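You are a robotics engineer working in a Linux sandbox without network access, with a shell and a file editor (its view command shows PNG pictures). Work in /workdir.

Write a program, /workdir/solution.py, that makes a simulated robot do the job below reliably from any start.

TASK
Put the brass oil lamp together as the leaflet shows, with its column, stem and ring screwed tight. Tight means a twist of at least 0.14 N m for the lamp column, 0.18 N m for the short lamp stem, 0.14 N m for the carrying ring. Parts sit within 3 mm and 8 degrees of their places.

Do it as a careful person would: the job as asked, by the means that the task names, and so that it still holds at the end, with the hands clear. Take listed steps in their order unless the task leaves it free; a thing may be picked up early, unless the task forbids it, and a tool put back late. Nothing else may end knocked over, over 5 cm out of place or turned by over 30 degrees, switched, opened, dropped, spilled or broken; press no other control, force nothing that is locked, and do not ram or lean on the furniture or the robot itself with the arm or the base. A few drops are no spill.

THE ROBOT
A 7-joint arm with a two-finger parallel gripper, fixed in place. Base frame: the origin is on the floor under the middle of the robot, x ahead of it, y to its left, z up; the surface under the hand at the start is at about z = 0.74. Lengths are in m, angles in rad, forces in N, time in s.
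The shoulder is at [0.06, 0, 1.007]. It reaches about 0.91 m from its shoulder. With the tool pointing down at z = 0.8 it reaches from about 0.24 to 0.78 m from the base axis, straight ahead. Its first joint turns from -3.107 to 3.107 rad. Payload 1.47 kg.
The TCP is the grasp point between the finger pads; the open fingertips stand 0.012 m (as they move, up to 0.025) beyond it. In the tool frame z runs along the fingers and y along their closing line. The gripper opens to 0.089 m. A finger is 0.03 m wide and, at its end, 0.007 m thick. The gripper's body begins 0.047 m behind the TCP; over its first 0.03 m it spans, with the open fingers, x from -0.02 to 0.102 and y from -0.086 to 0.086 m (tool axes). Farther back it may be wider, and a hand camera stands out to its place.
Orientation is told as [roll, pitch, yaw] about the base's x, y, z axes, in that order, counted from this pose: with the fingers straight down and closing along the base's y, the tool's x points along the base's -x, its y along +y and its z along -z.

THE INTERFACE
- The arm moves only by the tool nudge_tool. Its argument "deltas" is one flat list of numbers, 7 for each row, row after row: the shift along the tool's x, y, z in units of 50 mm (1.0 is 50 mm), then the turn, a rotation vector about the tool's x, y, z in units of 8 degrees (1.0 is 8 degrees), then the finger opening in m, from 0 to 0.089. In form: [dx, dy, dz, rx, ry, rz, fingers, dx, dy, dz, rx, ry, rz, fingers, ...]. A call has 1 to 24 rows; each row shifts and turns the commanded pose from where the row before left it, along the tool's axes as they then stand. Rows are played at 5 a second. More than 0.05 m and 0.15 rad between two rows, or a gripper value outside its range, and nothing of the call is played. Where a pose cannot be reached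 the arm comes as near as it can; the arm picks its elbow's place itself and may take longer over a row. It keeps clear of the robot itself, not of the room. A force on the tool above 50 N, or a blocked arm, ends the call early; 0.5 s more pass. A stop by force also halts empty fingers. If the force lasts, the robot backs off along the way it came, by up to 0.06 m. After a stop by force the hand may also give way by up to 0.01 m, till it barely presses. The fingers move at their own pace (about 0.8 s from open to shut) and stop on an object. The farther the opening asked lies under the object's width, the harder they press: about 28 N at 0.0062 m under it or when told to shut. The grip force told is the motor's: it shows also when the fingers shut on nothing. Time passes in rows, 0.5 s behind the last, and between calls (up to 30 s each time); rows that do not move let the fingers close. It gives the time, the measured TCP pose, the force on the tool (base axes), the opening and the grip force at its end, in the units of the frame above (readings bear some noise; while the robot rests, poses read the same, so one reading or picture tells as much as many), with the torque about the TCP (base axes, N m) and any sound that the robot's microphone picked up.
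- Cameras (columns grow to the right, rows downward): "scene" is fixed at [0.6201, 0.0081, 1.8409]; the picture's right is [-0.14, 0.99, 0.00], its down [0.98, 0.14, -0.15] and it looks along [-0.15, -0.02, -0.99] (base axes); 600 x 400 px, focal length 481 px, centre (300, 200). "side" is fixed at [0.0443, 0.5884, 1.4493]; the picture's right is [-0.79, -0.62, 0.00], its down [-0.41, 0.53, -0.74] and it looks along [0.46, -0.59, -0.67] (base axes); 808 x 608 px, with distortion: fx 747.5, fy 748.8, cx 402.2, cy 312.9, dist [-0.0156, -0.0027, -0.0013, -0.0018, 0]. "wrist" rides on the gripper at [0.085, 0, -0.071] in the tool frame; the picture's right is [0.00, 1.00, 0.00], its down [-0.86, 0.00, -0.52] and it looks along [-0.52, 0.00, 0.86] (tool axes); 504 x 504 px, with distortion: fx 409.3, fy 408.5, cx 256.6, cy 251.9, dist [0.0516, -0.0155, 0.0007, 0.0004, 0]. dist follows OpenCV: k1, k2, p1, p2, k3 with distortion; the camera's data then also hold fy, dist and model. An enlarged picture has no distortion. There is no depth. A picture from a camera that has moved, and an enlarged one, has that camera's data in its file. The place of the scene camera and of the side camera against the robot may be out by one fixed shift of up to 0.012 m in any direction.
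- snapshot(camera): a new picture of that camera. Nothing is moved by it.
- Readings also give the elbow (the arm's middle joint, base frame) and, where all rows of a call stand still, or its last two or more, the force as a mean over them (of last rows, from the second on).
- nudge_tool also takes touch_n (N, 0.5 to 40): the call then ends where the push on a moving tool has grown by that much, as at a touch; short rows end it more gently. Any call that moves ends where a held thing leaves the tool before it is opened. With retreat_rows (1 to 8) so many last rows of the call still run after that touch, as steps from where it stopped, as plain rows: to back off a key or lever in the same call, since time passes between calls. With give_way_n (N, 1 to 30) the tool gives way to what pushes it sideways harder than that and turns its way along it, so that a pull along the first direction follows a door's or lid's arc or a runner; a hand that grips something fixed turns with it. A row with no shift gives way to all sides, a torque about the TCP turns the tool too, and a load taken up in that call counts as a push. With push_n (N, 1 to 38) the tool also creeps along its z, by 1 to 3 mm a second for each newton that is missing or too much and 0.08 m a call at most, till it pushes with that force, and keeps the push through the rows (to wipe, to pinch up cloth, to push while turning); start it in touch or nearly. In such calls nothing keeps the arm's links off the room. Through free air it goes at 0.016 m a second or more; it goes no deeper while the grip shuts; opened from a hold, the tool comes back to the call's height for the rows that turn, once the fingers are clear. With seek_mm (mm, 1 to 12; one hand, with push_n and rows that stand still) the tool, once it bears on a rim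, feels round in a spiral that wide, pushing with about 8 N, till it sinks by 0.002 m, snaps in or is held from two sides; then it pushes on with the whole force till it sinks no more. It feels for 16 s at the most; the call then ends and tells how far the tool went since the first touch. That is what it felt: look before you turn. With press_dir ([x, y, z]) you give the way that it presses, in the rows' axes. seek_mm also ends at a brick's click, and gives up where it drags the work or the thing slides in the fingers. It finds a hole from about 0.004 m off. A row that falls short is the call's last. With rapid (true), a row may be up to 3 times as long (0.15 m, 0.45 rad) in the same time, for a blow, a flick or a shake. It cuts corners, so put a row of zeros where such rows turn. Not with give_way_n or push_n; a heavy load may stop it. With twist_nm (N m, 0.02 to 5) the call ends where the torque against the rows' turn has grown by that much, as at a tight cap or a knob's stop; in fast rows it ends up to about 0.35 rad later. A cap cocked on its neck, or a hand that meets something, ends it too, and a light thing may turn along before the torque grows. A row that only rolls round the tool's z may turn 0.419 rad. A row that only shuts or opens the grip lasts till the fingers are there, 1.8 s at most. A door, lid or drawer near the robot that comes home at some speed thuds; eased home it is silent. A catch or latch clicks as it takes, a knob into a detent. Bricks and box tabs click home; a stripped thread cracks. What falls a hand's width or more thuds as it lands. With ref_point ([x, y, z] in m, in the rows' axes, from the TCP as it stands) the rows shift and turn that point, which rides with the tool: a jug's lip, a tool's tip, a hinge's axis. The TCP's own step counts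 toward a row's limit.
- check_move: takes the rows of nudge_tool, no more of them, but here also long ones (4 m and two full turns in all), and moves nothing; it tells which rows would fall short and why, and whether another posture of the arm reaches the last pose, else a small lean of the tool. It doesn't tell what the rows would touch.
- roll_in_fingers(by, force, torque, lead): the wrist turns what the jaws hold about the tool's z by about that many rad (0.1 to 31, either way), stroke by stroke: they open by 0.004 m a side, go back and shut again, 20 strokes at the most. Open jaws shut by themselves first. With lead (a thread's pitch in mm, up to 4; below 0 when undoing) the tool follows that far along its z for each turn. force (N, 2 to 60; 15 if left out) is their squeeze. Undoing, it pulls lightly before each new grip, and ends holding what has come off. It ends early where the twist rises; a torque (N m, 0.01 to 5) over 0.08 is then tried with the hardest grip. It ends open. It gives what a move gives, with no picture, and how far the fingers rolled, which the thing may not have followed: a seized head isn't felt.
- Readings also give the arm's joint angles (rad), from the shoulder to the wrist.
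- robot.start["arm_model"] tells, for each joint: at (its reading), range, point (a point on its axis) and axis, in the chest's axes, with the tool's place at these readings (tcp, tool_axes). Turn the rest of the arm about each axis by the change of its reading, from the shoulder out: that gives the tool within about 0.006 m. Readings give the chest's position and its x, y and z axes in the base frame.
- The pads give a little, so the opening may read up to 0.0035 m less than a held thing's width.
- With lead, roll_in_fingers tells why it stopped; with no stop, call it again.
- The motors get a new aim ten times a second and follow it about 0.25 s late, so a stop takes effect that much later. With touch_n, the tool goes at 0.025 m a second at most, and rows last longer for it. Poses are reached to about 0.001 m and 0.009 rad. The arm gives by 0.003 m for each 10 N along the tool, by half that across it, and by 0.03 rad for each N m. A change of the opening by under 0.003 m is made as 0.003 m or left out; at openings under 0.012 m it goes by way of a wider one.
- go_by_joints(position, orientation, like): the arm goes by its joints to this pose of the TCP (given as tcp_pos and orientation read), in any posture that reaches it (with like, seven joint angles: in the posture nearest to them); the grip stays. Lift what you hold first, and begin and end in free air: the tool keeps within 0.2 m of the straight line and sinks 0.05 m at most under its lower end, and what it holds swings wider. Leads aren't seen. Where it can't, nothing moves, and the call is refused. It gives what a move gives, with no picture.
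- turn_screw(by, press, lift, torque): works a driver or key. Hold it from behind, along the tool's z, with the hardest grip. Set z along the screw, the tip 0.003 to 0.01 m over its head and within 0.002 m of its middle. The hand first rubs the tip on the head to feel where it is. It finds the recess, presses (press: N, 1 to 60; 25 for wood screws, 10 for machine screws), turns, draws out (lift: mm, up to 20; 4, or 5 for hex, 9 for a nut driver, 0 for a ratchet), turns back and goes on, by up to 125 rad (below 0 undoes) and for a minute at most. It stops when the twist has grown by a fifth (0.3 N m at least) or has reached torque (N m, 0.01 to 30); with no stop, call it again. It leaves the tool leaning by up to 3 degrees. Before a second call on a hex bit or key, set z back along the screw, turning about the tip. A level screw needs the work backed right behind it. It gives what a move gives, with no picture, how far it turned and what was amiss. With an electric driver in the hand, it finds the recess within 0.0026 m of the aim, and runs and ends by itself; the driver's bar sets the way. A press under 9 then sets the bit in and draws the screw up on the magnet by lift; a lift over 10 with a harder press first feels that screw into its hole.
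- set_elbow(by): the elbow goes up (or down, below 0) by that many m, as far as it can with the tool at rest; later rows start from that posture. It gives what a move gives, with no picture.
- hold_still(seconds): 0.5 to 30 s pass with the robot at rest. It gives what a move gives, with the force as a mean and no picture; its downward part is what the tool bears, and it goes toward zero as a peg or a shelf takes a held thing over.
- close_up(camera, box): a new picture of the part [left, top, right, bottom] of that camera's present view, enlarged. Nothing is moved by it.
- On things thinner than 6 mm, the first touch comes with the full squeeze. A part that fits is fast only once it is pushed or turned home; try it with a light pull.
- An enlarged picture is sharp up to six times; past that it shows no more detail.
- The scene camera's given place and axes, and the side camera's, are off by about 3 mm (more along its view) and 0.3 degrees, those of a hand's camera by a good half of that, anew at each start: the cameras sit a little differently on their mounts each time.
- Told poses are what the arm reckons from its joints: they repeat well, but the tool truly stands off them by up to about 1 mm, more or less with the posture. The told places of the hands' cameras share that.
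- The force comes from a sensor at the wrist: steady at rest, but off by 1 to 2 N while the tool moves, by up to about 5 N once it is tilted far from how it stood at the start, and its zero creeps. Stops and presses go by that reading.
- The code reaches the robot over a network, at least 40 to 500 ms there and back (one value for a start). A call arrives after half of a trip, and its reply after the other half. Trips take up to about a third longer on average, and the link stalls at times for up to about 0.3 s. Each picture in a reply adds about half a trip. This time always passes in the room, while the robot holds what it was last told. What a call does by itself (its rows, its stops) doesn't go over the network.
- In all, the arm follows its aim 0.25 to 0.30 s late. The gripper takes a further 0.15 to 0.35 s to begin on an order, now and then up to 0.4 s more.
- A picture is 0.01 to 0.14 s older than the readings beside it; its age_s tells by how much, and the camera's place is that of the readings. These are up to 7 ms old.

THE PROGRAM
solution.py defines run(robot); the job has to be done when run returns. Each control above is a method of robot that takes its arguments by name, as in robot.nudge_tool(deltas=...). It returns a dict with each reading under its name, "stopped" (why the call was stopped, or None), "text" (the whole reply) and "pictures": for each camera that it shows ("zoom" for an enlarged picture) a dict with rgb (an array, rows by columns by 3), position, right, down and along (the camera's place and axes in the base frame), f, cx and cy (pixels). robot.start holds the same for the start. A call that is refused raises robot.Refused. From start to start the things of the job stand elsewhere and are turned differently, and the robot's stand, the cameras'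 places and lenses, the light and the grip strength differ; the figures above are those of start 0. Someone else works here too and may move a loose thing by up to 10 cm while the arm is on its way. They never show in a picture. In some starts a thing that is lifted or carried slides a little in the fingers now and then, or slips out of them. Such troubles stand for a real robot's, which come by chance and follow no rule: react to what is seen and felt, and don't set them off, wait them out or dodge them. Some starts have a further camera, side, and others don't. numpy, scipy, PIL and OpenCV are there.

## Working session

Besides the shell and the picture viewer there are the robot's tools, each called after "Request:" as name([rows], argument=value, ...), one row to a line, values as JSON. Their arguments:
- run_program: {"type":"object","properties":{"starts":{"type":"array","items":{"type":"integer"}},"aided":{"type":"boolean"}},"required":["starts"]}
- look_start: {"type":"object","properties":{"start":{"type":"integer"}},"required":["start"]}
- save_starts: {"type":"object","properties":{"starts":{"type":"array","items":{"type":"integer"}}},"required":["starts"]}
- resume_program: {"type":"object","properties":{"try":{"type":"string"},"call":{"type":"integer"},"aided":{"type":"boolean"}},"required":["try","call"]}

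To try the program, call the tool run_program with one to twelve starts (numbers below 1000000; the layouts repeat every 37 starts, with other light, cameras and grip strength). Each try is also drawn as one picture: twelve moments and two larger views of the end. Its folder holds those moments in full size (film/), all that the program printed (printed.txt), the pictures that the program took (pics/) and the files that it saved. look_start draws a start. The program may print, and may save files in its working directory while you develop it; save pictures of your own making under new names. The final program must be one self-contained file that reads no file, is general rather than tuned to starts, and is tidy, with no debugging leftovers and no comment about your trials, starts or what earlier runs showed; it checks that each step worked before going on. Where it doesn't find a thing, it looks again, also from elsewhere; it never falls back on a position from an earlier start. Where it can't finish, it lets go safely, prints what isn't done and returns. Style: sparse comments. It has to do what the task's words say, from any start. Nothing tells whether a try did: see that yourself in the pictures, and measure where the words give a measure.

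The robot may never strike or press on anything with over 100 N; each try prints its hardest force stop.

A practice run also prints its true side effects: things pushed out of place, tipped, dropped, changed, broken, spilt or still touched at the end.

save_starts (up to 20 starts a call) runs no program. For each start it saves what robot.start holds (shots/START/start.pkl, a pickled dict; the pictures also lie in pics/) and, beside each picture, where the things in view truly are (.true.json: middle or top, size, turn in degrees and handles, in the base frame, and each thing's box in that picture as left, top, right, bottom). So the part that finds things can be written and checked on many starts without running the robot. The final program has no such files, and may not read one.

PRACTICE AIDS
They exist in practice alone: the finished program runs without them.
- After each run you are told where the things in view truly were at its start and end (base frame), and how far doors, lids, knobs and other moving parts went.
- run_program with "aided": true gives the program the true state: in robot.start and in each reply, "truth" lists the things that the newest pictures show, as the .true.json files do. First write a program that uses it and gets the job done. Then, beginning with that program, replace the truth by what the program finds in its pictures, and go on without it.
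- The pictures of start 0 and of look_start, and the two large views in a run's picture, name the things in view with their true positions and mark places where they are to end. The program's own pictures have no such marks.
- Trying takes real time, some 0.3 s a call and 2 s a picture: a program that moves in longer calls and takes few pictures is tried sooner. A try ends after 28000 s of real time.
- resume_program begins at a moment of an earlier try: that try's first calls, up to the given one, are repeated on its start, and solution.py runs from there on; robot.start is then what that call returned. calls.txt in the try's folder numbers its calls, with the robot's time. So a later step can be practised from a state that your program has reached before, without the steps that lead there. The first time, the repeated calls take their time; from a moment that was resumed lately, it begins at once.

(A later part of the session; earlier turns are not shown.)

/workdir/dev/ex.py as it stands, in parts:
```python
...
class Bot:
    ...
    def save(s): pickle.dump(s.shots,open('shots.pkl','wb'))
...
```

```bash
cd /workdir && cat src/b_vision.py src/c_find.py; ls runs/082_start389/pics | head -120 | tr '\n' ' '
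```

```text
# ---------------------------------------------------------------- pictures

class Picture:
    def __init__(self, rgb, C, f, cx, cy, seen=None):
        self.rgb, self.C, self.f, self.middle = rgb, C, f, np.array([cx, cy]) - 0.5
        self.seen = np.ones(rgb.shape[:2], np.uint8) if seen is None else seen
        self.tool = None  #DBG
        self.blurred, self.cluttered = {}, False

    @property
    def eye(self):
        return self.C[:3, 3]

    def project(self, points):
        v = (np.asarray(points) - self.eye) @ self.C[:3, :3]
        return np.clip(self.middle + self.f * v[..., :2] / np.maximum(v[..., 2:], 0.01), -2e4, 2e4)

    def on_plane(self, pixels, height):
        v = (np.asarray(pixels, float) - self.middle) / self.f
        ray = v @ self.C[:3, :2].T + self.C[:3, 2]
        return self.eye + ray * (height - self.eye[2]) / np.minimum(ray[..., 2:], -0.2)

    def shows(self, points):
        u, v = np.round(self.project(points)).astype(int).T
        h, w = self.seen.shape
        return (u > 1) & (u < w - 2) & (v > 1) & (v < h - 2) & (self.seen[v.clip(0, h - 1), u.clip(0, w - 1)] > 0)

    def mask(self, pieces, T=np.eye(4)):
        mask = np.zeros(self.seen.shape, np.uint8)
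        for piece in pieces:
            fill(mask, self.project(apply(T, piece)))
        return mask

    def blank(self, pieces, T=np.eye(4), border=2):
        self.seen[grow(self.mask(pieces, T), border) > 0] = 0

    def smooth(self, sigma):
        sigma = round(2 * sigma) / 2
        if sigma not in self.blurred:
            self.blurred[sigma] = cv2.GaussianBlur(self.rgb.astype(np.float32), (0, 0), max(sigma, 0.7))
        return self.blurred[sigma]


def fill(mask, pixels):
    cv2.fillConvexPoly(mask, cv2.convexHull(np.round(pixels * 8).astype(np.int32)), 1, shift=3)


def disc(radius):
    return cv2.getStructuringElement(cv2.MORPH_ELLIPSE, (2 * radius + 1, 2 * radius + 1))


def grow(mask, radius):
    return cv2.dilate(mask, disc(radius))


def ramp(value, low, high):
    return np.clip((value - low) / (high - low), 0, 1)


def yellowness(rgb):
    r, g, b = np.moveaxis(np.asarray(rgb, np.float32), -1, 0)
    return (r + g - 2 * b) / (r + g + 2 * b + 12)


def likeness(rgb, colour):
    """From 0 to 1: how much each pixel looks like this material."""
    r, g, b = np.moveaxis(np.asarray(rgb, np.float32), -1, 0)
    yellow, red = yellowness(rgb), (r - g) / (r + g + 12)
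    if colour == 'brass':
        return ramp(yellow + 0.3 * np.maximum(0.17 - red, 0) * (yellow > 0.2), 0.38, 0.54)
    if colour == 'small brass':
        return np.maximum(ramp(yellow, 0.2, 0.36), likeness(rgb, 'paper') * ramp(b, 110, 150))
    if colour == 'wood':
        return ramp(yellow, 0.08, 0.18) * ramp(-yellow, -0.54, -0.42) * ramp(red, 0.0, 0.06)
    if colour == 'table':
        return ramp(-red, 0.03, 0.09) * ramp(-yellow, -0.3, -0.2)
    return ramp(np.minimum(r, b), 70, 105) * ramp(-abs(yellow), -0.2, -0.12) * ramp(red, -0.09, -0.05)


# ---------------------------------------------------------------- fitting edges

def edge_clues(pic, thing, others, reach):
    """Sample points of a thing's edges, their normals, and the picture's steps across them within reach."""
    points, across, rim = thing.shape.outline(apply(inverse(thing.T), pic.eye))
    points, across = apply(thing.T, points), across @ thing.T[:3, :3].T
    keep = np.flatnonzero(pic.shows(points))[:600]
    sight = unit(thing.centre - pic.eye)
    for other in dict.fromkeys([thing, *others]):
        aside = np.linalg.norm(np.cross(other.centre - pic.eye, sight))
        if len(keep) and aside < thing.shape.radius + other.shape.radius:
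            back = inverse(other.T)
            probe = points[keep] + 0.2 * MM * across[keep] * rim[keep, None]
            keep = keep[~other.shape.hides(apply(back, probe), apply(back, pic.eye))]
    if len(keep) < 8:
        return None
    points, across, rim = points[keep], across[keep], rim[keep]
    pixel = np.median((points - pic.eye) @ pic.C[:3, 2]) / pic.f
    step = max(reach / 16, 0.6 * pixel)
    n = int(reach / step) + 6
    offsets = np.arange(-n, n + 1) * step
    uv = pic.project(points[:, None] + offsets[:, None] * across[:, None]).astype(np.float32)
    strip = cv2.remap(pic.smooth(0.7 * step / pixel), uv, None, cv2.INTER_LINEAR, borderMode=cv2.BORDER_REPLICATE)
    seen = cv2.remap(pic.seen, uv, None, cv2.INTER_NEAREST)
    slope = np.linalg.norm(strip[:, 2:] - strip[:, :-2], axis=2)
    before, slope, after = slope[:, 2:-4], slope[:, 3:-3], slope[:, 4:-2]
    peak = (slope > before) & (slope >= after) & (seen[:, 4:-4] > 0)
    places = offsets[4:-4] + step * 0.5 * (after - before) / np.maximum(2 * slope - before - after, 1e-3) * peak
    like = likeness(strip, thing.shape.colour)
    drop = like[:, :-8] - like[:, 8:]
    contrast = slope / (np.linalg.norm(strip[:, 4:-4], axis=2) + 40)
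    strength = contrast ** 2 / (contrast ** 2 + 0.07 ** 2)
    strength *= peak * np.where(rim[:, None], np.clip(0.3 + 0.7 * drop, 0.3 if pic.cluttered else 0.03, 1), 0.3)
    return points, across, rim, places, strength, pixel


def twist_rows(points, across, centre, axes):
    return np.c_[across @ axes, np.cross(points - centre, across) @ axes]


def moved(T, twist, centre, axes):
    return shift(axes @ twist[:3]) @ about(centre, turn(axes @ twist[3:6])) @ T


def fit(pics, things, slack, others=(), reach=5 * MM, axes=np.eye(3), lens=None):
    """Moves things, as one body, onto their edges in the pictures; gives how well these bear them out.

    slack is how far they may be off along and about the axes. With lens, the same for the hand camera's
    mount, the pictures' cameras are corrected too.
    """
    prior = 1 / np.square(np.r_[slack, [] if lens is None else lens])
    total = np.zeros(len(prior))
    for span in [max(reach / 1.7 ** i, 0.9 * MM) for i in range(int(np.log(reach / MM) / np.log(1.7)) + 3)]:
        centre, views = things[0].centre, []
        for pic, thing in itertools.product(pics, things):
            clues = edge_clues(pic, thing, [*things, *others], span)
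            if clues:
                rows = twist_rows(*clues[:2], centre, axes)
                if lens is not None:
                    rows = np.c_[rows, -twist_rows(*clues[:2], pic.eye, pic.C[:3, :3])]
                views.append((rows, *clues[3:]))
        change = np.zeros(len(prior))
        for narrow in (0.5, 0.5, 0.4, 0.4, 0.3, 0.3, 0.25, 0.25):
            H, g = np.diag(prior), -prior * total
            for rows, places, strength, pixel in views:
                sigma = max(narrow * span, 0.8 * pixel)
                pull = strength * np.exp(-0.5 * ((places - (rows @ change)[:, None]) / sigma) ** 2)
                mass = pull.sum(1) + 1e-9
                weight = mass / (mass + 0.15) * min(0.3, 60 / len(rows)) / sigma ** 2
                H = H + (rows.T * weight) @ rows
                g = g + rows.T @ (weight * (pull * places).sum(1) / mass)
            change = np.linalg.solve(H, g)
        total += change
        for thing in things:
            thing.T = moved(thing.T, change, centre, axes)
        if lens is not None:
            for pic in pics:
                pic.C = pic.C @ shift(change[6:9]) @ turn(change[9:])
    return support(pics, things, others)


def support(pics, things, others=()):
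    """The share of the things' silhouette that lies on a step in the pictures; nan if too little is in view."""
    hits = []
    for pic, thing in itertools.product(pics, things):
        clues = edge_clues(pic, thing, [*things, *others], 1.5 * MM)
        if clues:
            _, _, rim, places, strength, pixel = clues
            near = abs(places) < max(0.5 * MM * thing.shape.step ** 0.7, 1.2 * pixel)
            hits.extend(ramp((strength * near).max(1), 0.03, 0.2)[rim | pic.cluttered])
    return np.mean(hits) if len(hits) > 20 else np.nan


# ---------------------------------------------------------------- finding things

CELL = 1.25 * MM
PLANE = TABLE + 0.012
TABLE_COLOUR = np.array([68, 93, 82])
INVENTORY = {'leaflet': 1, 'shade block': 1, 'peg board': 1, 'wick block': 1, 'foot': 1, 'font': 1, 'lid': 1,
             'column': 1, 'stem': 1, 'ring': 1, 'shade': 2, 'wick holder': 4}
LYING = {'column': 93, 'stem': 88, 'ring': 99, 'wick holder': 90, 'shade': 91.5}
PERIOD = {'font': np.pi, 'shade block': np.pi, 'peg board': np.pi, 'wick block': np.pi, 'leaflet': 2 * np.pi}


def on_table(kind, T):
    """The pose T, raised or lowered till the thing rests on the table."""
    return shift((TABLE - apply(T, SHAPES[kind].corners)[:, 2].min()) * Z) @ T


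def rest_poses(kind):
    """The ways a thing can rest, round the origin, each with the angle after which it looks the same."""
    poses = [] if kind in ('ring', 'shade') else [(np.eye(4), PERIOD.get(kind, 0))]
    if kind in LYING:
        poses.append((turn(LYING[kind] * DEG * X) @ shift(-SHAPES[kind].centre), 2 * np.pi))
    if kind == 'shade':
        poses.append((turn(68.4 * DEG * Y) @ shift(-SHAPES[kind].centre), 2 * np.pi))
    return [(on_table(kind, T), period) for T, period in poses]


def shades_in(block):
    return [Thing('shade', block.T @ shift((x * MM, 0, 6 * MM))) for x in (-45, 45)]


def plan_view(pics):
    """Pictures taken from one place, redrawn as one that looks straight down on the table, in standard light."""
    eye = pics[0].eye
    rims = np.vstack([pic.on_plane(BOX_CORNERS[:4, 1:] * pic.seen.shape[::-1], PLANE) for pic in pics])[:, :2]
    low, high = np.maximum(rims.min(0), (-0.1, -0.95)), np.minimum(rims.max(0), (1.15, 0.95))
    rows, columns = np.maximum((high - low) / CELL, 8).astype(int)
    view = Picture(np.zeros((rows, columns, 3), np.uint8), pose(np.c_[Y, X, -Z], eye), (eye[2] - PLANE) / CELL,
                   *((eye[:2] - low) / CELL)[::-1], seen=np.zeros((rows, columns), np.uint8))
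    grid = view.on_plane(np.dstack(np.meshgrid(np.arange(columns), np.arange(rows))), PLANE).astype(np.float32)
    for pic in pics:
        uv = pic.project(grid).astype(np.float32)
        seen = cv2.remap(pic.seen, uv, None, cv2.INTER_NEAREST) > 0
        rgb = cv2.remap(pic.smooth(0.4 * pic.f / view.f), uv, None, cv2.INTER_LINEAR, borderMode=cv2.BORDER_REPLICATE)
        view.rgb[seen], view.seen[seen] = rgb[seen], 1
    table = view.rgb[(likeness(view.rgb, 'table') > 0.5) & (view.seen > 0)]
    if len(table) > 0.05 * view.seen.sum():
        gains = TABLE_COLOUR / (np.median(table, 0) + 1)
        view.rgb = np.clip(view.rgb * np.clip(np.sqrt(gains * gains[1]), 0.7, 1.8), 0, 255).astype(np.uint8)
    return view


def table_mask(view):
    green = ((likeness(view.rgb, 'table') > 0.5) & (view.seen > 0)).astype(np.uint8)
    n, labels, stats, _ = cv2.connectedComponentsWithStats(cv2.morphologyEx(green, cv2.MORPH_OPEN, disc(6)))
    mask = np.zeros_like(green)
    if n > 1:
        large = np.flatnonzero(stats[1:, 4] > 0.05 * stats[1:, 4].max()) + 1
        fill(mask, np.argwhere(np.isin(labels, large)[::3, ::3])[:, ::-1] * 3.0)
    return mask


def table_margins(view, things, places):
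    """How far these places lie inside the part of the table that is seen to be bare, or to bear these things."""
    top = (likeness(view.rgb, 'table') > 0.5) & (view.seen > 0)
    for thing in things:
        top |= (grow(view.mask(thing.shape.pieces, thing.T), 8) > 0) & (thing.kind != 'leaflet')
    top = cv2.morphologyEx(np.pad(top, 12).astype(np.uint8), cv2.MORPH_CLOSE, disc(5))
    inside = cv2.distanceTransform(top, cv2.DIST_L2, 3) * CELL
    return cv2.remap(inside, (view.project(places[None]) + 12).astype(np.float32), None, cv2.INTER_NEAREST)[0]


def match(view, evidence, kind, T, reach):
    """Slides a thing's silhouette over the evidence by up to reach (cells); gives gain, quality and pose."""
    shape = SHAPES[kind]
    outlines = [view.project(apply(T, piece)) for piece in shape.pieces]
    corner = np.floor(np.vstack(outlines).min(0)).astype(int) - 5
    body = np.zeros((np.vstack(outlines).max(0).astype(int) + 7 - corner)[::-1], np.uint8)
    for outline in outlines:
        fill(body, outline - corner)
    kernel = (body - 0.4 * (grow(body, 4) - grow(body, 1))).astype(np.float32)
    offset = np.float32([[1, 0, reach[0] - corner[0]], [0, 1, reach[1] - corner[1]]])
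    window = cv2.warpAffine(evidence, offset, (body.shape[1] + 2 * int(reach[0]), body.shape[0] + 2 * int(reach[1])))
    _, gain, _, at = cv2.minMaxLoc(cv2.matchTemplate(window, kernel, cv2.TM_CCORR))
    du, dv = (np.array(at) - reach) * CELL
    T = shift((dv, du, 0)) @ T
    if kind == 'wick holder':
        wick, brass = (cv2.getRectSubPix(view.rgb, (n, n), view.project(apply(T, z * MM * Z)).tolist())
                       for n, z in ((4, 33), (10, 19)))
        white, yellow = likeness(wick, 'paper').mean(), ramp(yellowness(brass), 0.2, 0.36).mean()
        gain *= (0.3 + 0.7 * ramp(white, 0, 0.5)) * ramp(yellow, 0.1, 0.4)
    return gain, gain / abs(kernel).sum(), T


def best_match(view, evidence, kind, box):
    left, top, width, height = box
    middle = view.on_plane((left + width / 2, top + height / 2), PLANE) * [1, 1, 0]
    reach = np.array([width, height]) // 2 + 2
    results = []
    for rest, period in rest_poses(kind):
        angles = np.arange(0, period, 10 * DEG) if period else [0]
        if kind == 'leaflet':
            angles = heading(middle) + np.arange(-70, 71, 7) * DEG
        gain, quality, T = max((match(view, evidence, kind, shift(middle) @ turn(a * Z) @ rest, reach) for a in angles),
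                               key=lambda result: result[0])
        for step in (4, 2, 1):
            centre = apply(T, SHAPES[kind].centre)
            turns = [about(centre, turn(a * DEG * Z)) @ T for a in ((-step, 0, step) if period else (0,))]
            gain, quality, T = max((match(view, evidence, kind, T, np.array([12, 12])) for T in turns),
                                   key=lambda result: result[0])
        results.append((quality if kind == 'wick holder' else gain * quality * (gain > 0), quality, T))
    return max(results, key=lambda result: result[0])


def find(view, wanted, known):
    """Finds the wanted kinds of things in a plan view, leaving out what the known things account for."""
    found, table = [], grow(table_mask(view), 8)
    for colour in ('paper', 'wood', 'brass', 'small brass'):
        kinds = [kind for kind in wanted if SHAPES[kind].colour == colour]
        if not kinds:
            continue
        like = likeness(view.rgb, colour)
        neutral = likeness(view.rgb, 'paper' if 'brass' in colour else 'brass')
        evidence = (like - (1 - like) * (1 - neutral)) * view.seen * table
        for thing in known + found:
            covered = grow(view.mask(thing.shape.pieces, thing.T), 3) > 0
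            if thing.shape.colour != 'wood' or colour == 'wood':
                evidence[covered] = 0
            elif colour == 'small brass':
                evidence[covered] = likeness(view.rgb[covered], 'brass') * 2 - 1
        solid = cv2.morphologyEx((evidence > 0.3).astype(np.uint8), cv2.MORPH_OPEN, disc(1))
        n, labels, stats, _ = cv2.connectedComponentsWithStats(grow(solid, 4))
        areas = np.bincount(labels[solid > 0], minlength=n) * CELL ** 2
        options = {}
        while kinds:
            for blob, kind in itertools.product(range(1, n), set(kinds)):
                if (blob, kind) not in options and areas[blob] > 0.2 * SHAPES[kind].radius ** 2:
                    options[blob, kind] = best_match(view, evidence, kind, stats[blob, :4])
            good = {key: gain for key, (gain, quality, _) in options.items()
                    if quality > (0.1 if colour == 'paper' else 0.4)}
            gains = np.array([[good.get((blob, kind), 0) for kind in kinds] for blob in range(n)])
            if not gains.any():
                break
            blob, i = max(zip(*linear_sum_assignment(gains, maximize=True)), key=lambda pair: gains[pair])
            kind = kinds.pop(i)
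            found.append(Thing(kind, options[blob, kind][2]))
            taken = grow(view.mask(found[-1].shape.pieces, found[-1].T), 2) > 0
            evidence[taken] = np.minimum(evidence[taken], 0)
            areas -= np.bincount(labels[taken & (solid > 0)], minlength=n) * CELL ** 2
            touched = set(labels[grow(taken.astype(np.uint8), 60) > 0]) | {blob}
            options = {key: result for key, result in options.items() if key[0] not in touched}
    return found


000_scene.json 000_scene.png 000_side.json 000_side.png 000_wrist.json 000_wrist.png 002_zoom.json 002_zoom.png 003_zoom.json 003_zoom.png 004_zoom.json 004_zoom.png 005_zoom.json 005_zoom.png 009_zoom.json 009_zoom.png 010_zoom.json 010_zoom.png 011_zoom.json 011_zoom.png 012_zoom.json 012_zoom.png 016_zoom.json 016_zoom.png 017_zoom.json 017_zoom.png 018_zoom.json 018_zoom.png 019_zoom.json 019_zoom.png 022_zoom.json 022_zoom.png 024_zoom.json 024_zoom.png 025_zoom.json 025_zoom.png 029_zoom.json 029_zoom.png 032_zoom.json 032_zoom.png 036_zoom.json 036_zoom.png 038_zoom.json 038_zoom.png 041_zoom.json 041_zoom.png 043_zoom.json 043_zoom.png 044_zoom.json 044_zoom.png 049_zoom.json 049_zoom.png 055_zoom.json 055_zoom.png 061_zoom.json 061_zoom.png 062_zoom.json 062_zoom.png 065_zoom.json 065_zoom.png 066_zoom.json 066_zoom.png 069_zoom.json 069_zoom.png 071_zoom.json 071_zoom.png 074_zoom.json 074_zoom.png 075_zoom.json 075_zoom.png 077_zoom.json 077_zoom.png 078_zoom.json 078_zoom.png 101_zoom.json 101_zoom.png 102_zoom.json 102_zoom.png 104_zoom.json 104_zoom.png 105_zoom.json 105_zoom.png 107_zoom.json 107_zoom.png 109_zoom.json 109_zoom.png 110_zoom.json 110_zoom.png 111_zoom.json 111_zoom.png 114_zoom.json 114_zoom.png 115_zoom.json 115_zoom.png 116_zoom.json 116_zoom.png 118_zoom.json 118_zoom.png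 121_zoom.json 121_zoom.png 123_zoom.json 123_zoom.png 125_zoom.json 125_zoom.png 128_zoom.json 128_zoom.png 130_zoom.json 130_zoom.png 132_zoom.json 132_zoom.png 135_zoom.json 135_zoom.png 137_zoom.json 137_zoom.png 139_zoom.json 139_zoom.png 141_zoom.json 141_zoom.png 144_zoom.json 144_zoom.png 
```

```bash
cd /workdir && cat dev/sheet.py; echo ----; cat dev/build.py; echo ----; cat dev/dbg.py; echo ----; cat src/d_arm.py
```

```text
import sys,pickle,cv2,numpy as np,glob
def sheet(ims,out,cols=3,size=504):
    L=[]
    for im in ims:
        h,w=im.shape[:2];k=size/max(h,w);im=cv2.resize(im,(int(w*k),int(h*k)),interpolation=cv2.INTER_AREA if k<1 else cv2.INTER_CUBIC)
        c=np.zeros((size,size,3),np.uint8);c[:im.shape[0],:im.shape[1]]=im;L.append(c)
    while len(L)%cols: L.append(np.zeros_like(L[0]))
    cv2.imwrite(out,np.vstack([np.hstack(L[i:i+cols]) for i in range(0,len(L),cols)]))
if __name__=='__main__':
    fs=sys.argv[4:];ims=[]
    for f in fs:
        im=cv2.imread(f);cv2.putText(im,f.split('/')[-1][:-4],(4,16),0,0.5,(255,255,255),1);ims.append(im)
    sheet(ims,sys.argv[1],int(sys.argv[2]),int(sys.argv[3]))
----
import glob,sys
src=''.join(open(f).read() for f in sorted(glob.glob('/workdir/src/*.py')))
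open('/workdir/dev/lamp.py','w').write(src+'\ndef trace(*a,**k): pass\n')
if len(sys.argv)>1:
    if sys.argv[1]=='final': out=''.join(l for l in src.splitlines(True) if '#DBG' not in l).rstrip()+'\n'
    else: out=src.rstrip()+'\n\n'+open(sys.argv[1]).read()
    open('/workdir/solution.py','w').write(out)
----
import os, pickle, time
np.set_printoptions(precision=3, suppress=True, linewidth=200)
_J = {'n': 0, 'job': None}
def _fmt(x):
    if isinstance(x, (float, np.floating)): return '%.4g' % x
    if isinstance(x, (list, tuple)) and x and all(isinstance(v, (float, np.floating)) for v in x): return str(np.array(x))
    return str(x)
def trace(*a, pic=None, things=(), job=None):
    if job is not None:
        _J['job'] = job; return
    j = _J['job']
    if j is None: return
    tag = ''
    if pic is not None:
        _J['n'] += 1; tag = '#%d' % _J['n']
        os.makedirs('dbg', exist_ok=True)
        im = (255 * (pic.rgb[:, :, ::-1] / 255.) ** 0.8).astype(np.uint8)
        im[pic.seen == 0] = im[pic.seen == 0] // 2 + np.array([50, 0, 0], np.uint8)
        for t in things:
            c = edge_clues(pic, t, list(things) + [o for o in j.things if o.kind != t.kind or np.linalg.norm(o.centre - t.centre) > 0.02], 1.5 * MM)
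            if c:
                for u, r in zip(pic.project(c[0]), c[2]):
                    cv2.circle(im, (int(u[0] * 8), int(u[1] * 8)), 6, (255, 0, 255) if r else (255, 255, 0), -1, cv2.LINE_AA, 3)
        cv2.imwrite('dbg/%03d_%s.jpg' % (_J['n'], '_'.join(str(x).replace(' ', '') for x in a[:2] if isinstance(x, str))), im)
        if pic.tool is not None:
            pickle.dump(dict(jpg=cv2.imencode('.png', pic.rgb)[1], C=pic.C, f=pic.f, middle=pic.middle, seen=np.packbits(pic.seen), tool=pic.tool,
                             shown=[(t.kind, t.T) for t in things], all=[(t.kind, t.T, t.fitted) for t in j.things]), open('dbg/%03d.pkl' % _J['n'], 'wb'))
    print('%6.1f c%d' % (j.arm.reply['time_s'], _J.get('calls', 0)), ' '.join(_fmt(x) for x in a), tag, file=open('trace.txt', 'a'), flush=True)
class _Counted:
    def __init__(s, r): s.__dict__['r'] = r
    def __getattr__(s, n):
        v = getattr(s.r, n)
        if n in ('start', 'Refused'): return v
        def call(**k):
            out = v(**k); _J['calls'] = _J.get('calls', 0) + 1; return out
        return call
_step = Job.step
def _saving(self):
    a = self.arm
    robot, a.robot = a.robot, None
    cams, a.cameras = a.cameras, {k: dict(v, rgb=np.zeros(v['rgb'].shape[:2] + (0,), np.uint8)) for k, v in a.cameras.items()}
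    shapes = [t.shape for t in self.things]
    for t in self.things: t.shape = None
    enc = lambda o: None if o is None else dict(o.__dict__)
    pickle.dump(dict(things=[enc(t) for t in self.things], arm={k: v for k, v in a.__dict__.items() if k not in ('things', 'chain', 'held')}, chain=enc(a.chain),
                     held=self.things.index(a.held) if a.held else None, grasp=self.grasp and {k: v for k, v in self.grasp.__dict__.items() if k != 'seat'},
                     vetted=[i for i, t in enumerate(self.things) if t in self.vetted], rest=dict({k: v for k, v in self.__dict__.items() if k not in ('things', 'arm', 'grasp', 'vetted')}, refuted=[]), calls=_J.get('calls', 0), n=_J['n']), open('state_%d.pkl' % _J.get('calls', 0), 'wb'))
    for t, s in zip(self.things, shapes): t.shape = s
    a.robot, a.cameras = robot, cams
    trace('--')
    return _step(self)
Job.step = _saving
def _restore(path, robot):
    S = pickle.load(open(path, 'rb'))
    def make(c, d):
        o = c.__new__(c); o.__dict__.update(d); return o
    job = make(Job, S['rest']); job.things = [make(Thing, dict(d, shape=SHAPES[d['kind']])) for d in S['things']]
    job.vetted = [job.things[i] for i in S.get('vetted', [])]
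    job.grasp = S['grasp'] and make(Grasp, S['grasp'])
    job.arm = make(Arm, dict(S['arm'], things=job.things, chain=make(Chain, S['chain']), robot=robot, held=None if S['held'] is None else job.things[S['held']]))
    _J['calls'], _J['n'] = S['calls'], S['n']
    job.__dict__.setdefault('site', None)
    return job
_run = run
def run(robot):
    robot = _Counted(robot)
    if robot.start['time_s'] < 0.5: return _run(robot)
    _off = lambda p: abs(np.subtract(pickle.load(open(p, 'rb'))['arm']['reply']['joint angles'], robot.start['joint angles'])).sum()
    job = _restore(min(open('/workdir/dev/resume.txt').read().split(), key=_off), robot)
    trace(job=job)
    job.__dict__.setdefault('inspected', False); job.arm.__dict__.setdefault('shunned', [])
    if os.path.exists('/workdir/dev/hook.py'): exec(open("/workdir/dev/hook.py").read(), globals(), dict(job=job))
    _t0 = job.arm.reply['time_s']
    print(job.work())
----
# ---------------------------------------------------------------- kinematics and clearance

# Balls round the arm: the joint they are measured from, the two joint axes they lie along, and how far (mm).
BALL = 0.05
LINK_BALLS = [(3, [3, 2], [(-50, 0), (0, 0), (40, 0), (30, -50), (0, -100)]),
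              (3, [3, 4], [(-50, 50), (-40, 100), (-20, 150)]),
              (4, [3, 4], [(-35, -290), (0, -250), (0, -210), (0, -170)]),
              (4, [5, 4], [(0, -130), (0, -85), (0, -45), (-35, -90), (-45, -50), (-45, -5), (-10, 0), (22, 0)]),
              (6, [5, 6], [(5, -55), (8, -90)])]


class Chain:
    """The arm's kinematics, for many postures at once."""

    def __init__(self, start):
        model, chest = start['arm_model'], np.array(start['chest position'])
        self.rest, self.pivots, self.axes = np.array(model['at']), chest + model['point'], unit(model['axis'])
        self.low, self.high = (np.array(model['range']) + [0.12, -0.12]).T
        self.tool = pose(Rotation.from_matrix(np.transpose(model['tool_axes'])).as_matrix(), chest + model['tcp'])
        self.cross = np.array([np.cross(np.eye(3), axis) for axis in self.axes])
        self.shoulder = self.pivots[0]

    def forward(self, Q):
        Q = np.atleast_2d(Q) - self.rest
        R, t = np.eye(3), np.zeros((len(Q), 3))
        axes, pivots = np.empty((2, len(Q), 7, 3))
        for i, K in enumerate(self.cross):
            axes[:, i], pivots[:, i] = R @ self.axes[i], R @ self.pivots[i] + t
            R = R @ (np.eye(3) + np.sin(Q[:, i, None, None]) * K + (1 - np.cos(Q[:, i, None, None])) * (K @ K))
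            t = pivots[:, i] - R @ self.pivots[i]
        T = np.tile(np.eye(4), (len(Q), 1, 1))
        T[:, :3, :3], T[:, :3, 3] = R @ self.tool[:3, :3], R @ self.tool[:3, 3] + t
        return T, axes, pivots

    def solve(self, goals, Q, steps=30):
        """Postures near Q for these poses, and which of them get there."""
        goals, Q = np.asarray(goals), np.array(Q, float)
        error, live = np.ones(len(Q)), np.arange(len(Q))
        for _ in range(steps):
            T, axes, pivots = self.forward(Q[live])
            miss = np.c_[goals[live, :3, 3] - T[:, :3, 3],
                         0.3 * rotvec(goals[live, :3, :3] @ T[:, :3, :3].transpose(0, 2, 1))]
            error[live] = np.linalg.norm(miss, axis=1)
            free = np.where((Q[live] <= self.low) | (Q[live] >= self.high), 0.2, 1.0)
            J = np.concatenate([np.cross(axes, T[:, None, :3, 3] - pivots), 0.3 * axes], 2) * free[..., None]
            d = (J @ np.linalg.solve(J.transpose(0, 2, 1) @ J + 4e-4 * np.eye(6), miss[..., None]))[..., 0] * free
            Q[live] = np.clip(Q[live] + d / np.maximum(1, abs(d).max(1, keepdims=True) / 0.45), self.low, self.high)
            live = live[error[live] > 0.3 * MM]
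            if not len(live):
                break
        return Q, error < 1.0 * MM

    def strain(self, Q):
        stretched, folded = np.maximum(1.0 - Q[:, 3], 0), np.maximum(Q[:, 3] - 2.55, 0)
        limits = np.maximum(0.3 - np.minimum(Q - self.low, self.high - Q), 0).sum(1)
        bent_back = 1 - ramp(Q[:, 5], 0, 0.45)
        return 0.7 * abs(Q[:, 2]) + 0.25 * abs(Q[:, 4]) + 4 * stretched + 3 * folded + 4 * limits + bent_back

    def near_enough(self, goals):
        out = goals[:, :3, 3] - 0.247 * goals[:, :3, 2] - self.shoulder
        along = (out * goals[:, :3, 2]).sum(1)
        return np.hypot(along, np.sqrt(np.maximum((out * out).sum(1) - along ** 2, 0)) - 0.076) < 0.645

    def postures(self, goals):
        """The easiest posture for each pose and its cost, which is infinite out of reach."""
        goals = np.asarray(goals)
        best, cost = np.zeros((len(goals), 7)), np.full(len(goals), np.inf)
        near = np.flatnonzero(self.near_enough(goals))
        if len(near):
            seeds = np.array([(0, 0.3, 0, 1.8, q5, q6, 0) for q5, q6 in ((0, 1.2), (1.3, 1.2), (-1.3, 1.2), (0, -0.6))])
            wanted, Q = np.repeat(goals[near], len(seeds), 0), np.tile(seeds, (len(near), 1))
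            Q[:, 0] = heading((wanted[:, :3, 3] - 0.2 * wanted[:, :3, 2] - self.shoulder).T)
            gap = self.forward(Q)[0][:, :3, :3].transpose(0, 2, 1) @ wanted[:, :3, :3]
            Q[:, 6] = np.arctan2(gap[:, 1, 0] - gap[:, 0, 1], gap[:, 0, 0] + gap[:, 1, 1])
            Q, reached = self.solve(wanted, Q)
            costs = np.where(reached & (Q[:, 3] > 0.55), self.strain(Q), np.inf).reshape(len(near), -1)
            best[near] = Q.reshape(len(near), -1, 7)[np.arange(len(near)), costs.argmin(1)]
            cost[near] = costs.min(1)
        return best, cost

    def links(self, Q):
        """Centres of the balls that cover the arm from the elbow to the wrist."""
        _, axes, pivots = self.forward(Q)
        balls = [pivots[:, at, None] + np.multiply(offsets, MM) @ axes[:, ways] for at, ways, offsets in LINK_BALLS]
        return np.concatenate(balls, 1)


def post(x, y, radius, top):
    return np.array([(x + radius * np.cos(a), y + radius * np.sin(a), z)
                     for a in circle(16) for z in np.arange(TABLE, top, 0.025)])


STAND = np.r_[post(0.06, 0, 0.08, 1.09), post(-0.10, 0.17, 0.028, 1.5)]


class Obstacles:
    """The table, the robot's own stand, these things, and the wall behind the leaflet."""

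    def __init__(self, things):
        self.points = np.vstack([STAND] + [thing.points for thing in things])
        self.columns, self.tree = self.points.T.copy(), cKDTree(self.points)
        self.walls = [(t.T[:3, 0], max(0.88, t.T[:3, 0] @ t.T[:3, 3] + 0.17)) for t in things if t.kind == 'leaflet']

    def room_gap(self, points):
        return min([points[:, 2].min() - TABLE] + [far - (points @ back).max() for back, far in self.walls])

    def hand_gap(self, T, boxes, limit=0.01):
        corners = apply(T, box_corners(boxes).reshape(-1, 3))
        inside = (self.columns > corners.min(0)[:, None] - limit) & (self.columns < corners.max(0)[:, None] + limit)
        near = apply(inverse(T), self.points[inside[0] & inside[1] & inside[2]])
        corners[:32, 2] += 2.2 * MM  # the fingers may come that much nearer to the table
        return min(self.room_gap(corners), box_distance(boxes, near, limit))

    def gap(self, points, limit=0.02):
        return min(limit, self.room_gap(points), self.tree.query(points, distance_upper_bound=limit)[0].min())

    def arm_gap(self, links):
        return self.gap(links.reshape(-1, 3), 0.15) - BALL


# ---------------------------------------------------------------- moving

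OPEN = 0.089
ROOMY = 0.03
HAND_CAMERA = np.array([0.085, 0, -0.071])
SWIVELS = np.outer([-1.4, -0.7, 0.7, 1.4], [-0.6, 0, 1, 0, -0.5, 0, 0])


def tool_pose(reply):
    return pose(Rotation.from_euler('xyz', reply['orientation']).as_matrix(), reply['tcp_pos']) @ DOWN


def camera_pose(shot):
    return frame(shot['along'], np.asarray(shot['right']), shot['position'])


class Arm:
    def __init__(self, robot, things):
        self.robot, self.things, self.cameras = robot, things, robot.start['pictures']
        self.reply, self.T = robot.start, tool_pose(robot.start)
        self.chain = Chain(robot.start)
        self.opening = min(self.width, OPEN)
        self.held, self.hold, self.held_width = None, None, 0.0
        told = camera_pose(self.cameras['wrist'])
        self.mount = pose((inverse(self.T) @ told)[:3, :3], HAND_CAMERA)
        self.offsets = [told[:3, 3] - apply(self.T, HAND_CAMERA)]
        self.lens = np.eye(4)
        self.shunned = []

    @property
    def q(self):
        return np.array(self.reply['joint angles'])

    @property
    def width(self):
        return self.reply['grip_width']

    def note(self, reply):
        self.reply, self.T = reply, tool_pose(reply)
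        if reply['stopped']: trace('stopped:', reply['stopped'][:90], reply['ft_force'], reply['wrist_torque'])  #DBG
        if 'sound' in reply['text'] or 'heard' in reply['text']: trace('SOUND', reply['text'][-400:])  #DBG
        if self.held:
            self.held.T = self.T @ self.hold
            if self.width < self.held_width - 6 * MM or 'left the' in (reply['stopped'] or ''):
                trace('DROP', reply['text'])  #DBG
                kind = self.held.kind
                self.things.remove(self.held)
                self.held = None
                raise Setback(f'the {kind} slipped out of the fingers')
        return reply['stopped']

    def obstacles(self, *left_out):
        return Obstacles([t for t in self.things if t is not self.held and t not in left_out])

    def play(self, rows, **options):
        """Plays rows (shift in m, turn in rad); gives why they were stopped, if they were."""
        rows = [[*np.divide(row[:3], 0.05), *np.divide(row[3:], 8 * DEG), self.opening] for row in rows]
        for part in np.array_split(np.array(rows), (len(rows) + 23) // 24):
            stopped = self.note(self.robot.nudge_tool(deltas=part.ravel().tolist(), **options))
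            if stopped:
                return stopped
        return None

    def move(self, goal, step=0.02, rest=1, **options):
        start = self.T
        way, spin = goal[:3, 3] - start[:3, 3], rotvec(inverse(start) @ goal)
        n = int(max(np.linalg.norm(way) / step, np.linalg.norm(spin) / 0.1)) + 1
        rows = [np.r_[way @ (start @ turn(spin * i / n))[:3, :3], spin] / n for i in range(n)]
        return self.play(rows + [np.zeros(6)] * rest, **options)

    def slide(self, way, **options):
        return self.move(shift(way) @ self.T, **options)

    def fingers(self, opening):
        self.opening = float(np.clip(opening, 0, OPEN))
        self.play([np.zeros(6)] * 2)

    def spread(self, opening):
        """Sets the empty fingers to this opening, unless they would come near something here."""
        if opening < self.width or self.obstacles().hand_gap(self.T, hand_boxes(opening)) > 8 * MM:
            self.fingers(opening)

    def gaps(self, Q, obstacles):
        """Yields the tool's place and the least clearance in each posture."""
        boxes = hand_boxes(self.width)
        load = apply(self.hold, self.held.shape.points[::3]) if self.held else None
        for T, links in zip(self.chain.forward(Q)[0], self.chain.links(Q)):
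            gap = min(obstacles.hand_gap(T, boxes, ROOMY), obstacles.arm_gap(links))
            yield T[:3, 3], gap if load is None else min(gap, obstacles.gap(apply(T, load), ROOMY))

    def stages(self, a, b):
        coarse = self.chain.forward(np.linspace(a, b, 12))[0] @ np.array([[0, 0, 0.06, 1], [0.11, 0, -0.08, 1]]).T
        return np.linspace(a, b, int(np.linalg.norm(np.diff(coarse, axis=0), axis=1).sum(0).max() / 0.015) + 2)

    def route(self, goal):
        """Postures that lead to the goal: straight, over the top, or by a random search from both ends."""
        obstacles, start, lift = self.obstacles(), self.q, -np.eye(7)[1]
        ends = list(self.gaps([start, goal], obstacles))

        def needed(place, room):
            return min(room, *(least - 2 * MM + 5 * room * np.linalg.norm(place - end) for end, least in ends))

        def free(*stops, room=ROOMY):
            return all(gap >= needed(place, room)
                       for a, b in zip(stops, stops[1:]) for place, gap in self.gaps(self.stages(a, b), obstacles))

        routes = [[]]
        for height in (0.12, 0.25, 0.45, 0.7):
            routes += [[(start + goal) / 2 + height * lift], [start + height * lift, goal + height * lift]]
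        for vias in routes:
            if free(start, *vias, goal):
                return [*vias, goal]
        trees, rng = ([[start]], [[goal]]), np.random.default_rng(len(self.shunned))
        for i in range(1500):
            grown, other, room = trees[i % 2], trees[1 - i % 2], ROOMY * (1 - i / 2500)
            path = grown[int(len(grown) * rng.random() ** 2)]
            step = rng.normal(0, 1, 7) * [1, 1, 0.3, 1.5, 1, 1.5, 1.5] + lift
            q = np.clip(path[-1] + step * rng.choice([0.07, 0.15, 0.3]), self.chain.low, self.chain.high)
            if len(path) < 4 and q[3] > 0.6 and free(path[-1], q, room=room):
                grown.append(path + [q])
                for branch in sorted(other, key=lambda branch: abs(branch[-1] - q).sum() + 0.5 * len(branch))[:2]:
                    if free(q, branch[-1], room=room):
                        stops = grown[-1] + branch[::-1]
                        return stops[::-1 if i % 2 else 1][1:]
        raise Setback('there is no free way for the arm')

    def swing(self, q, T=None, splits=2):
        """Goes by the joints, in stretches so short that the tool keeps near a straight line."""
        path = self.chain.forward(np.linspace(self.q, q, 15))[0][:, :3, 3]
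        bow = np.linalg.norm(path - np.linspace(path[0], path[-1], 15), axis=1).max()
        if bow < 0.15 and path[:, 2].min() > min(path[0, 2], path[-1, 2]) - 0.035:
            goal = self.chain.forward(q)[0][0] if T is None else T
            angles = Rotation.from_matrix((goal @ DOWN)[:3, :3]).as_euler('xyz')
            try:
                reply = self.robot.go_by_joints(position=goal[:3, 3].tolist(), orientation=angles.tolist(),
                                                like=q.tolist())
                if self.note(reply):
                    raise Setback(f'the arm was stopped on its way: {reply["stopped"]}')
                if abs(self.q - q).max() > 0.3: trace('NOTE posture', self.q, q)  #DBG
                return
            except self.robot.Refused as refusal:
                trace('NOTE refused', self.q, q, splits)  #DBG
                if not splits:
                    raise Setback(f'the arm refused a move: {refusal}')
                splits -= 1
        self.swing((self.q + q) / 2, None, splits)
        self.swing(q, T, splits)

    def travel(self, q, T=None):
        self.shunned.append(q)
        for via in self.route(q)[:-1]:
            self.swing(via)
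        self.swing(q, T)
        self.shunned.pop()

    def reachable(self, goals, costs, obstacles, margin=0.02, batch=120):
        """Yields cost, index and posture of the poses that the arm reaches with its links clear, the cheapest first."""
        goals, costs = np.asarray(goals), np.asarray(costs, float)
        order = [i for i in np.argsort(costs, kind='stable') if np.isfinite(costs[i])]
        order = np.array(order, int)[self.chain.near_enough(goals[order])]
        waiting = []

        def queue(chosen, Q, strain, swivelled):
            total = costs[chosen] + strain + 0.08 * abs(Q - self.q).sum(1)
            total += sum(1.5 * (abs(Q - q)[:, :6].max(1) < 0.4) for q in self.shunned)
            waiting.extend((*entry, swivelled) for entry in zip(total, chosen, Q) if np.isfinite(entry[0]))
            waiting.sort(key=lambda entry: entry[0])

        for first in range(0, len(order), batch):
            chosen = order[first:first + batch]
            queue(chosen, *self.chain.postures(goals[chosen]), False)
            bound = costs[order[first + batch]] + 0.6 if first + batch < len(order) else np.inf
            while waiting and waiting[0][0] <= bound:
                cost, i, q, swivelled = waiting.pop(0)
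                gap = obstacles.arm_gap(self.chain.links(q))
                if gap >= margin:
                    yield cost, i, q
                elif gap > -0.03 and not swivelled:
                    Q, reached = self.chain.solve([goals[i]] * len(SWIVELS), q + SWIVELS)
                    queue([i] * len(Q), Q, np.where(reached, self.chain.strain(Q) + 0.8, np.inf), True)

    def follows(self, q, goals, obstacles):
        """Whether the arm gets to all these poses from about this posture, with its links clear."""
        Q, reached = self.chain.solve(goals, [q] * len(goals), 15)
        return (reached.all() and Q[:, 3].min() > 0.5 and abs(Q - q).max() < 0.9
                and obstacles.arm_gap(self.chain.links(Q)) > 0.012)

    def go_near(self, q, T):
        """Travels to a pose, in a posture like this one."""
        Q, reached = self.chain.solve([T], [q])
        if not reached[0]:
            raise Setback('a pose is out of reach')
        self.travel(Q[0], T)

    def go_to_one(self, goals, costs, margin=0.025, test=None):
        """Travels to the best of these poses that is free."""
        obstacles, tries = self.obstacles(), 0
        for _, i, q in self.reachable(goals, costs, obstacles, margin):
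            if next(self.gaps([q], obstacles))[1] >= margin and (test is None or test(goals[i], q)):
                try:
                    self.travel(q, goals[i])
                    return i
                except Setback:
                    tries += 1
                    if tries > 4:
                        raise
        raise Setback('no free pose in reach')

    def shoot(self, camera, box):
        shot = self.robot.close_up(camera=camera, box=[int(v) for v in box])['pictures']['zoom']
        return Picture(shot['rgb'], camera_pose(shot), shot['f'], shot['cx'], shot['cy'])

    def picture(self, point=None, radius=None):
        """A picture from the hand, enlarged to this radius round the point."""
        camera = self.cameras['wrist']
        size = min(camera['rgb'].shape[:2])
        corner, side = np.zeros(2), size
        if point is not None:
            v = apply(inverse(self.T @ self.mount), point)
            side = int(np.clip(2 * camera['f'] * radius / max(v[2], 0.05), size / 5, size))
            middle = [camera['cx'], camera['cy']] + camera['f'] * v[:2] / max(v[2], 0.05)
            corner = np.clip(middle - side / 2, 0, size - side).astype(int)
        pic = self.shoot('wrist', [*corner, *(corner + side)])
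        self.offsets.append(pic.eye - apply(self.T, HAND_CAMERA))
        told = shift(-np.median(self.offsets, axis=0)) @ pic.C
        pic.C, self.T = told @ self.lens, told @ inverse(self.mount)
        pic.tool = self.T  #DBG
        if self.held:
            self.held.T, pic.cluttered = self.T @ self.hold, True
        boxes = hand_boxes(self.width + 1.5 * MM * bool(self.held))
        pic.blank(box_corners(boxes[:8]), self.T, int(0.008 * pic.f) + 1)
        return pic

    def scene_pictures(self):
        """The scene camera's view in four enlarged parts, with the arm left blank."""
        h, w = self.cameras['scene']['rgb'].shape[:2]
        pics = [self.shoot('scene', np.r_[corner, corner + 1] * [w, h, w, h] / 2) for corner in BOX_CORNERS[:4, 1:]]
        for pic in pics:
            blank_arm(pic, self.chain, self.q, self.T)
        return pics

    def look(self, point, distance, sights=(-Z,), test=None):
        """Brings the hand's camera to look at a point, as nearly along one of these directions as it can."""
        goals, costs = [], []
        directions = [-Z] + [slanted(a, b) for a in np.array([15, 30, 45, 60]) * DEG for b in circle(12)]
        for direction, roll, nearer in itertools.product(directions, circle(12), (1.0, 0.8)):
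            eye = frame(direction, level(roll), point - direction * distance * nearer)
            goals.append(eye @ inverse(self.mount))
            costs.append(2.5 * np.arccos(np.clip(np.max(sights @ direction), -1, 1)) + 3 * (1 - nearer))
        try:
            self.go_to_one(goals, costs, test=test)
        except Setback:
            self.go_to_one(goals, costs, margin=0.015)


def blank_arm(pic, chain, q, T):
    pivots = chain.forward(q)[2][0]
    joints = [pivots[0] - 0.27 * Z, pivots[0], pivots[2], pivots[3], pivots[4], apply(T, -0.25 * Z)]
    ball = unit([v for v in itertools.product((-1, 0, 1), repeat=3) if any(v)])
    pic.blank([np.r_[a + r * ball, b + r * ball] for a, b, r in zip(joints, joints[1:], (0.08, 0.1, 0.1, 0.11, 0.08))])
    pic.blank(box_corners(hand_boxes(OPEN) + [-0.012, 0.012]), T)
```

```bash
cd /workdir && python3 - <<'E'
from PIL import Image, ImageDraw
names='049 055 061 062 065 066 069 071 074 075 077 078 101 102 104 105'.split()
W=400
im=Image.new('RGB',(4*W,4*W))
d=ImageDraw.Draw(im)
for i,n in enumerate(names):
    p=Image.open(f'runs/082_start389/pics/{n}_zoom.png').convert('RGB'); p.thumbnail((W,W)); 
    p=p.resize((W,int(W*p.size[1]/p.size[0])))
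    im.paste(p,(i%4*W,i//4*W)); d.text((i%4*W+4,i//4*W+4),n,fill='red')
im.save('view/s389.png')
E
```

```text
(no output)
```

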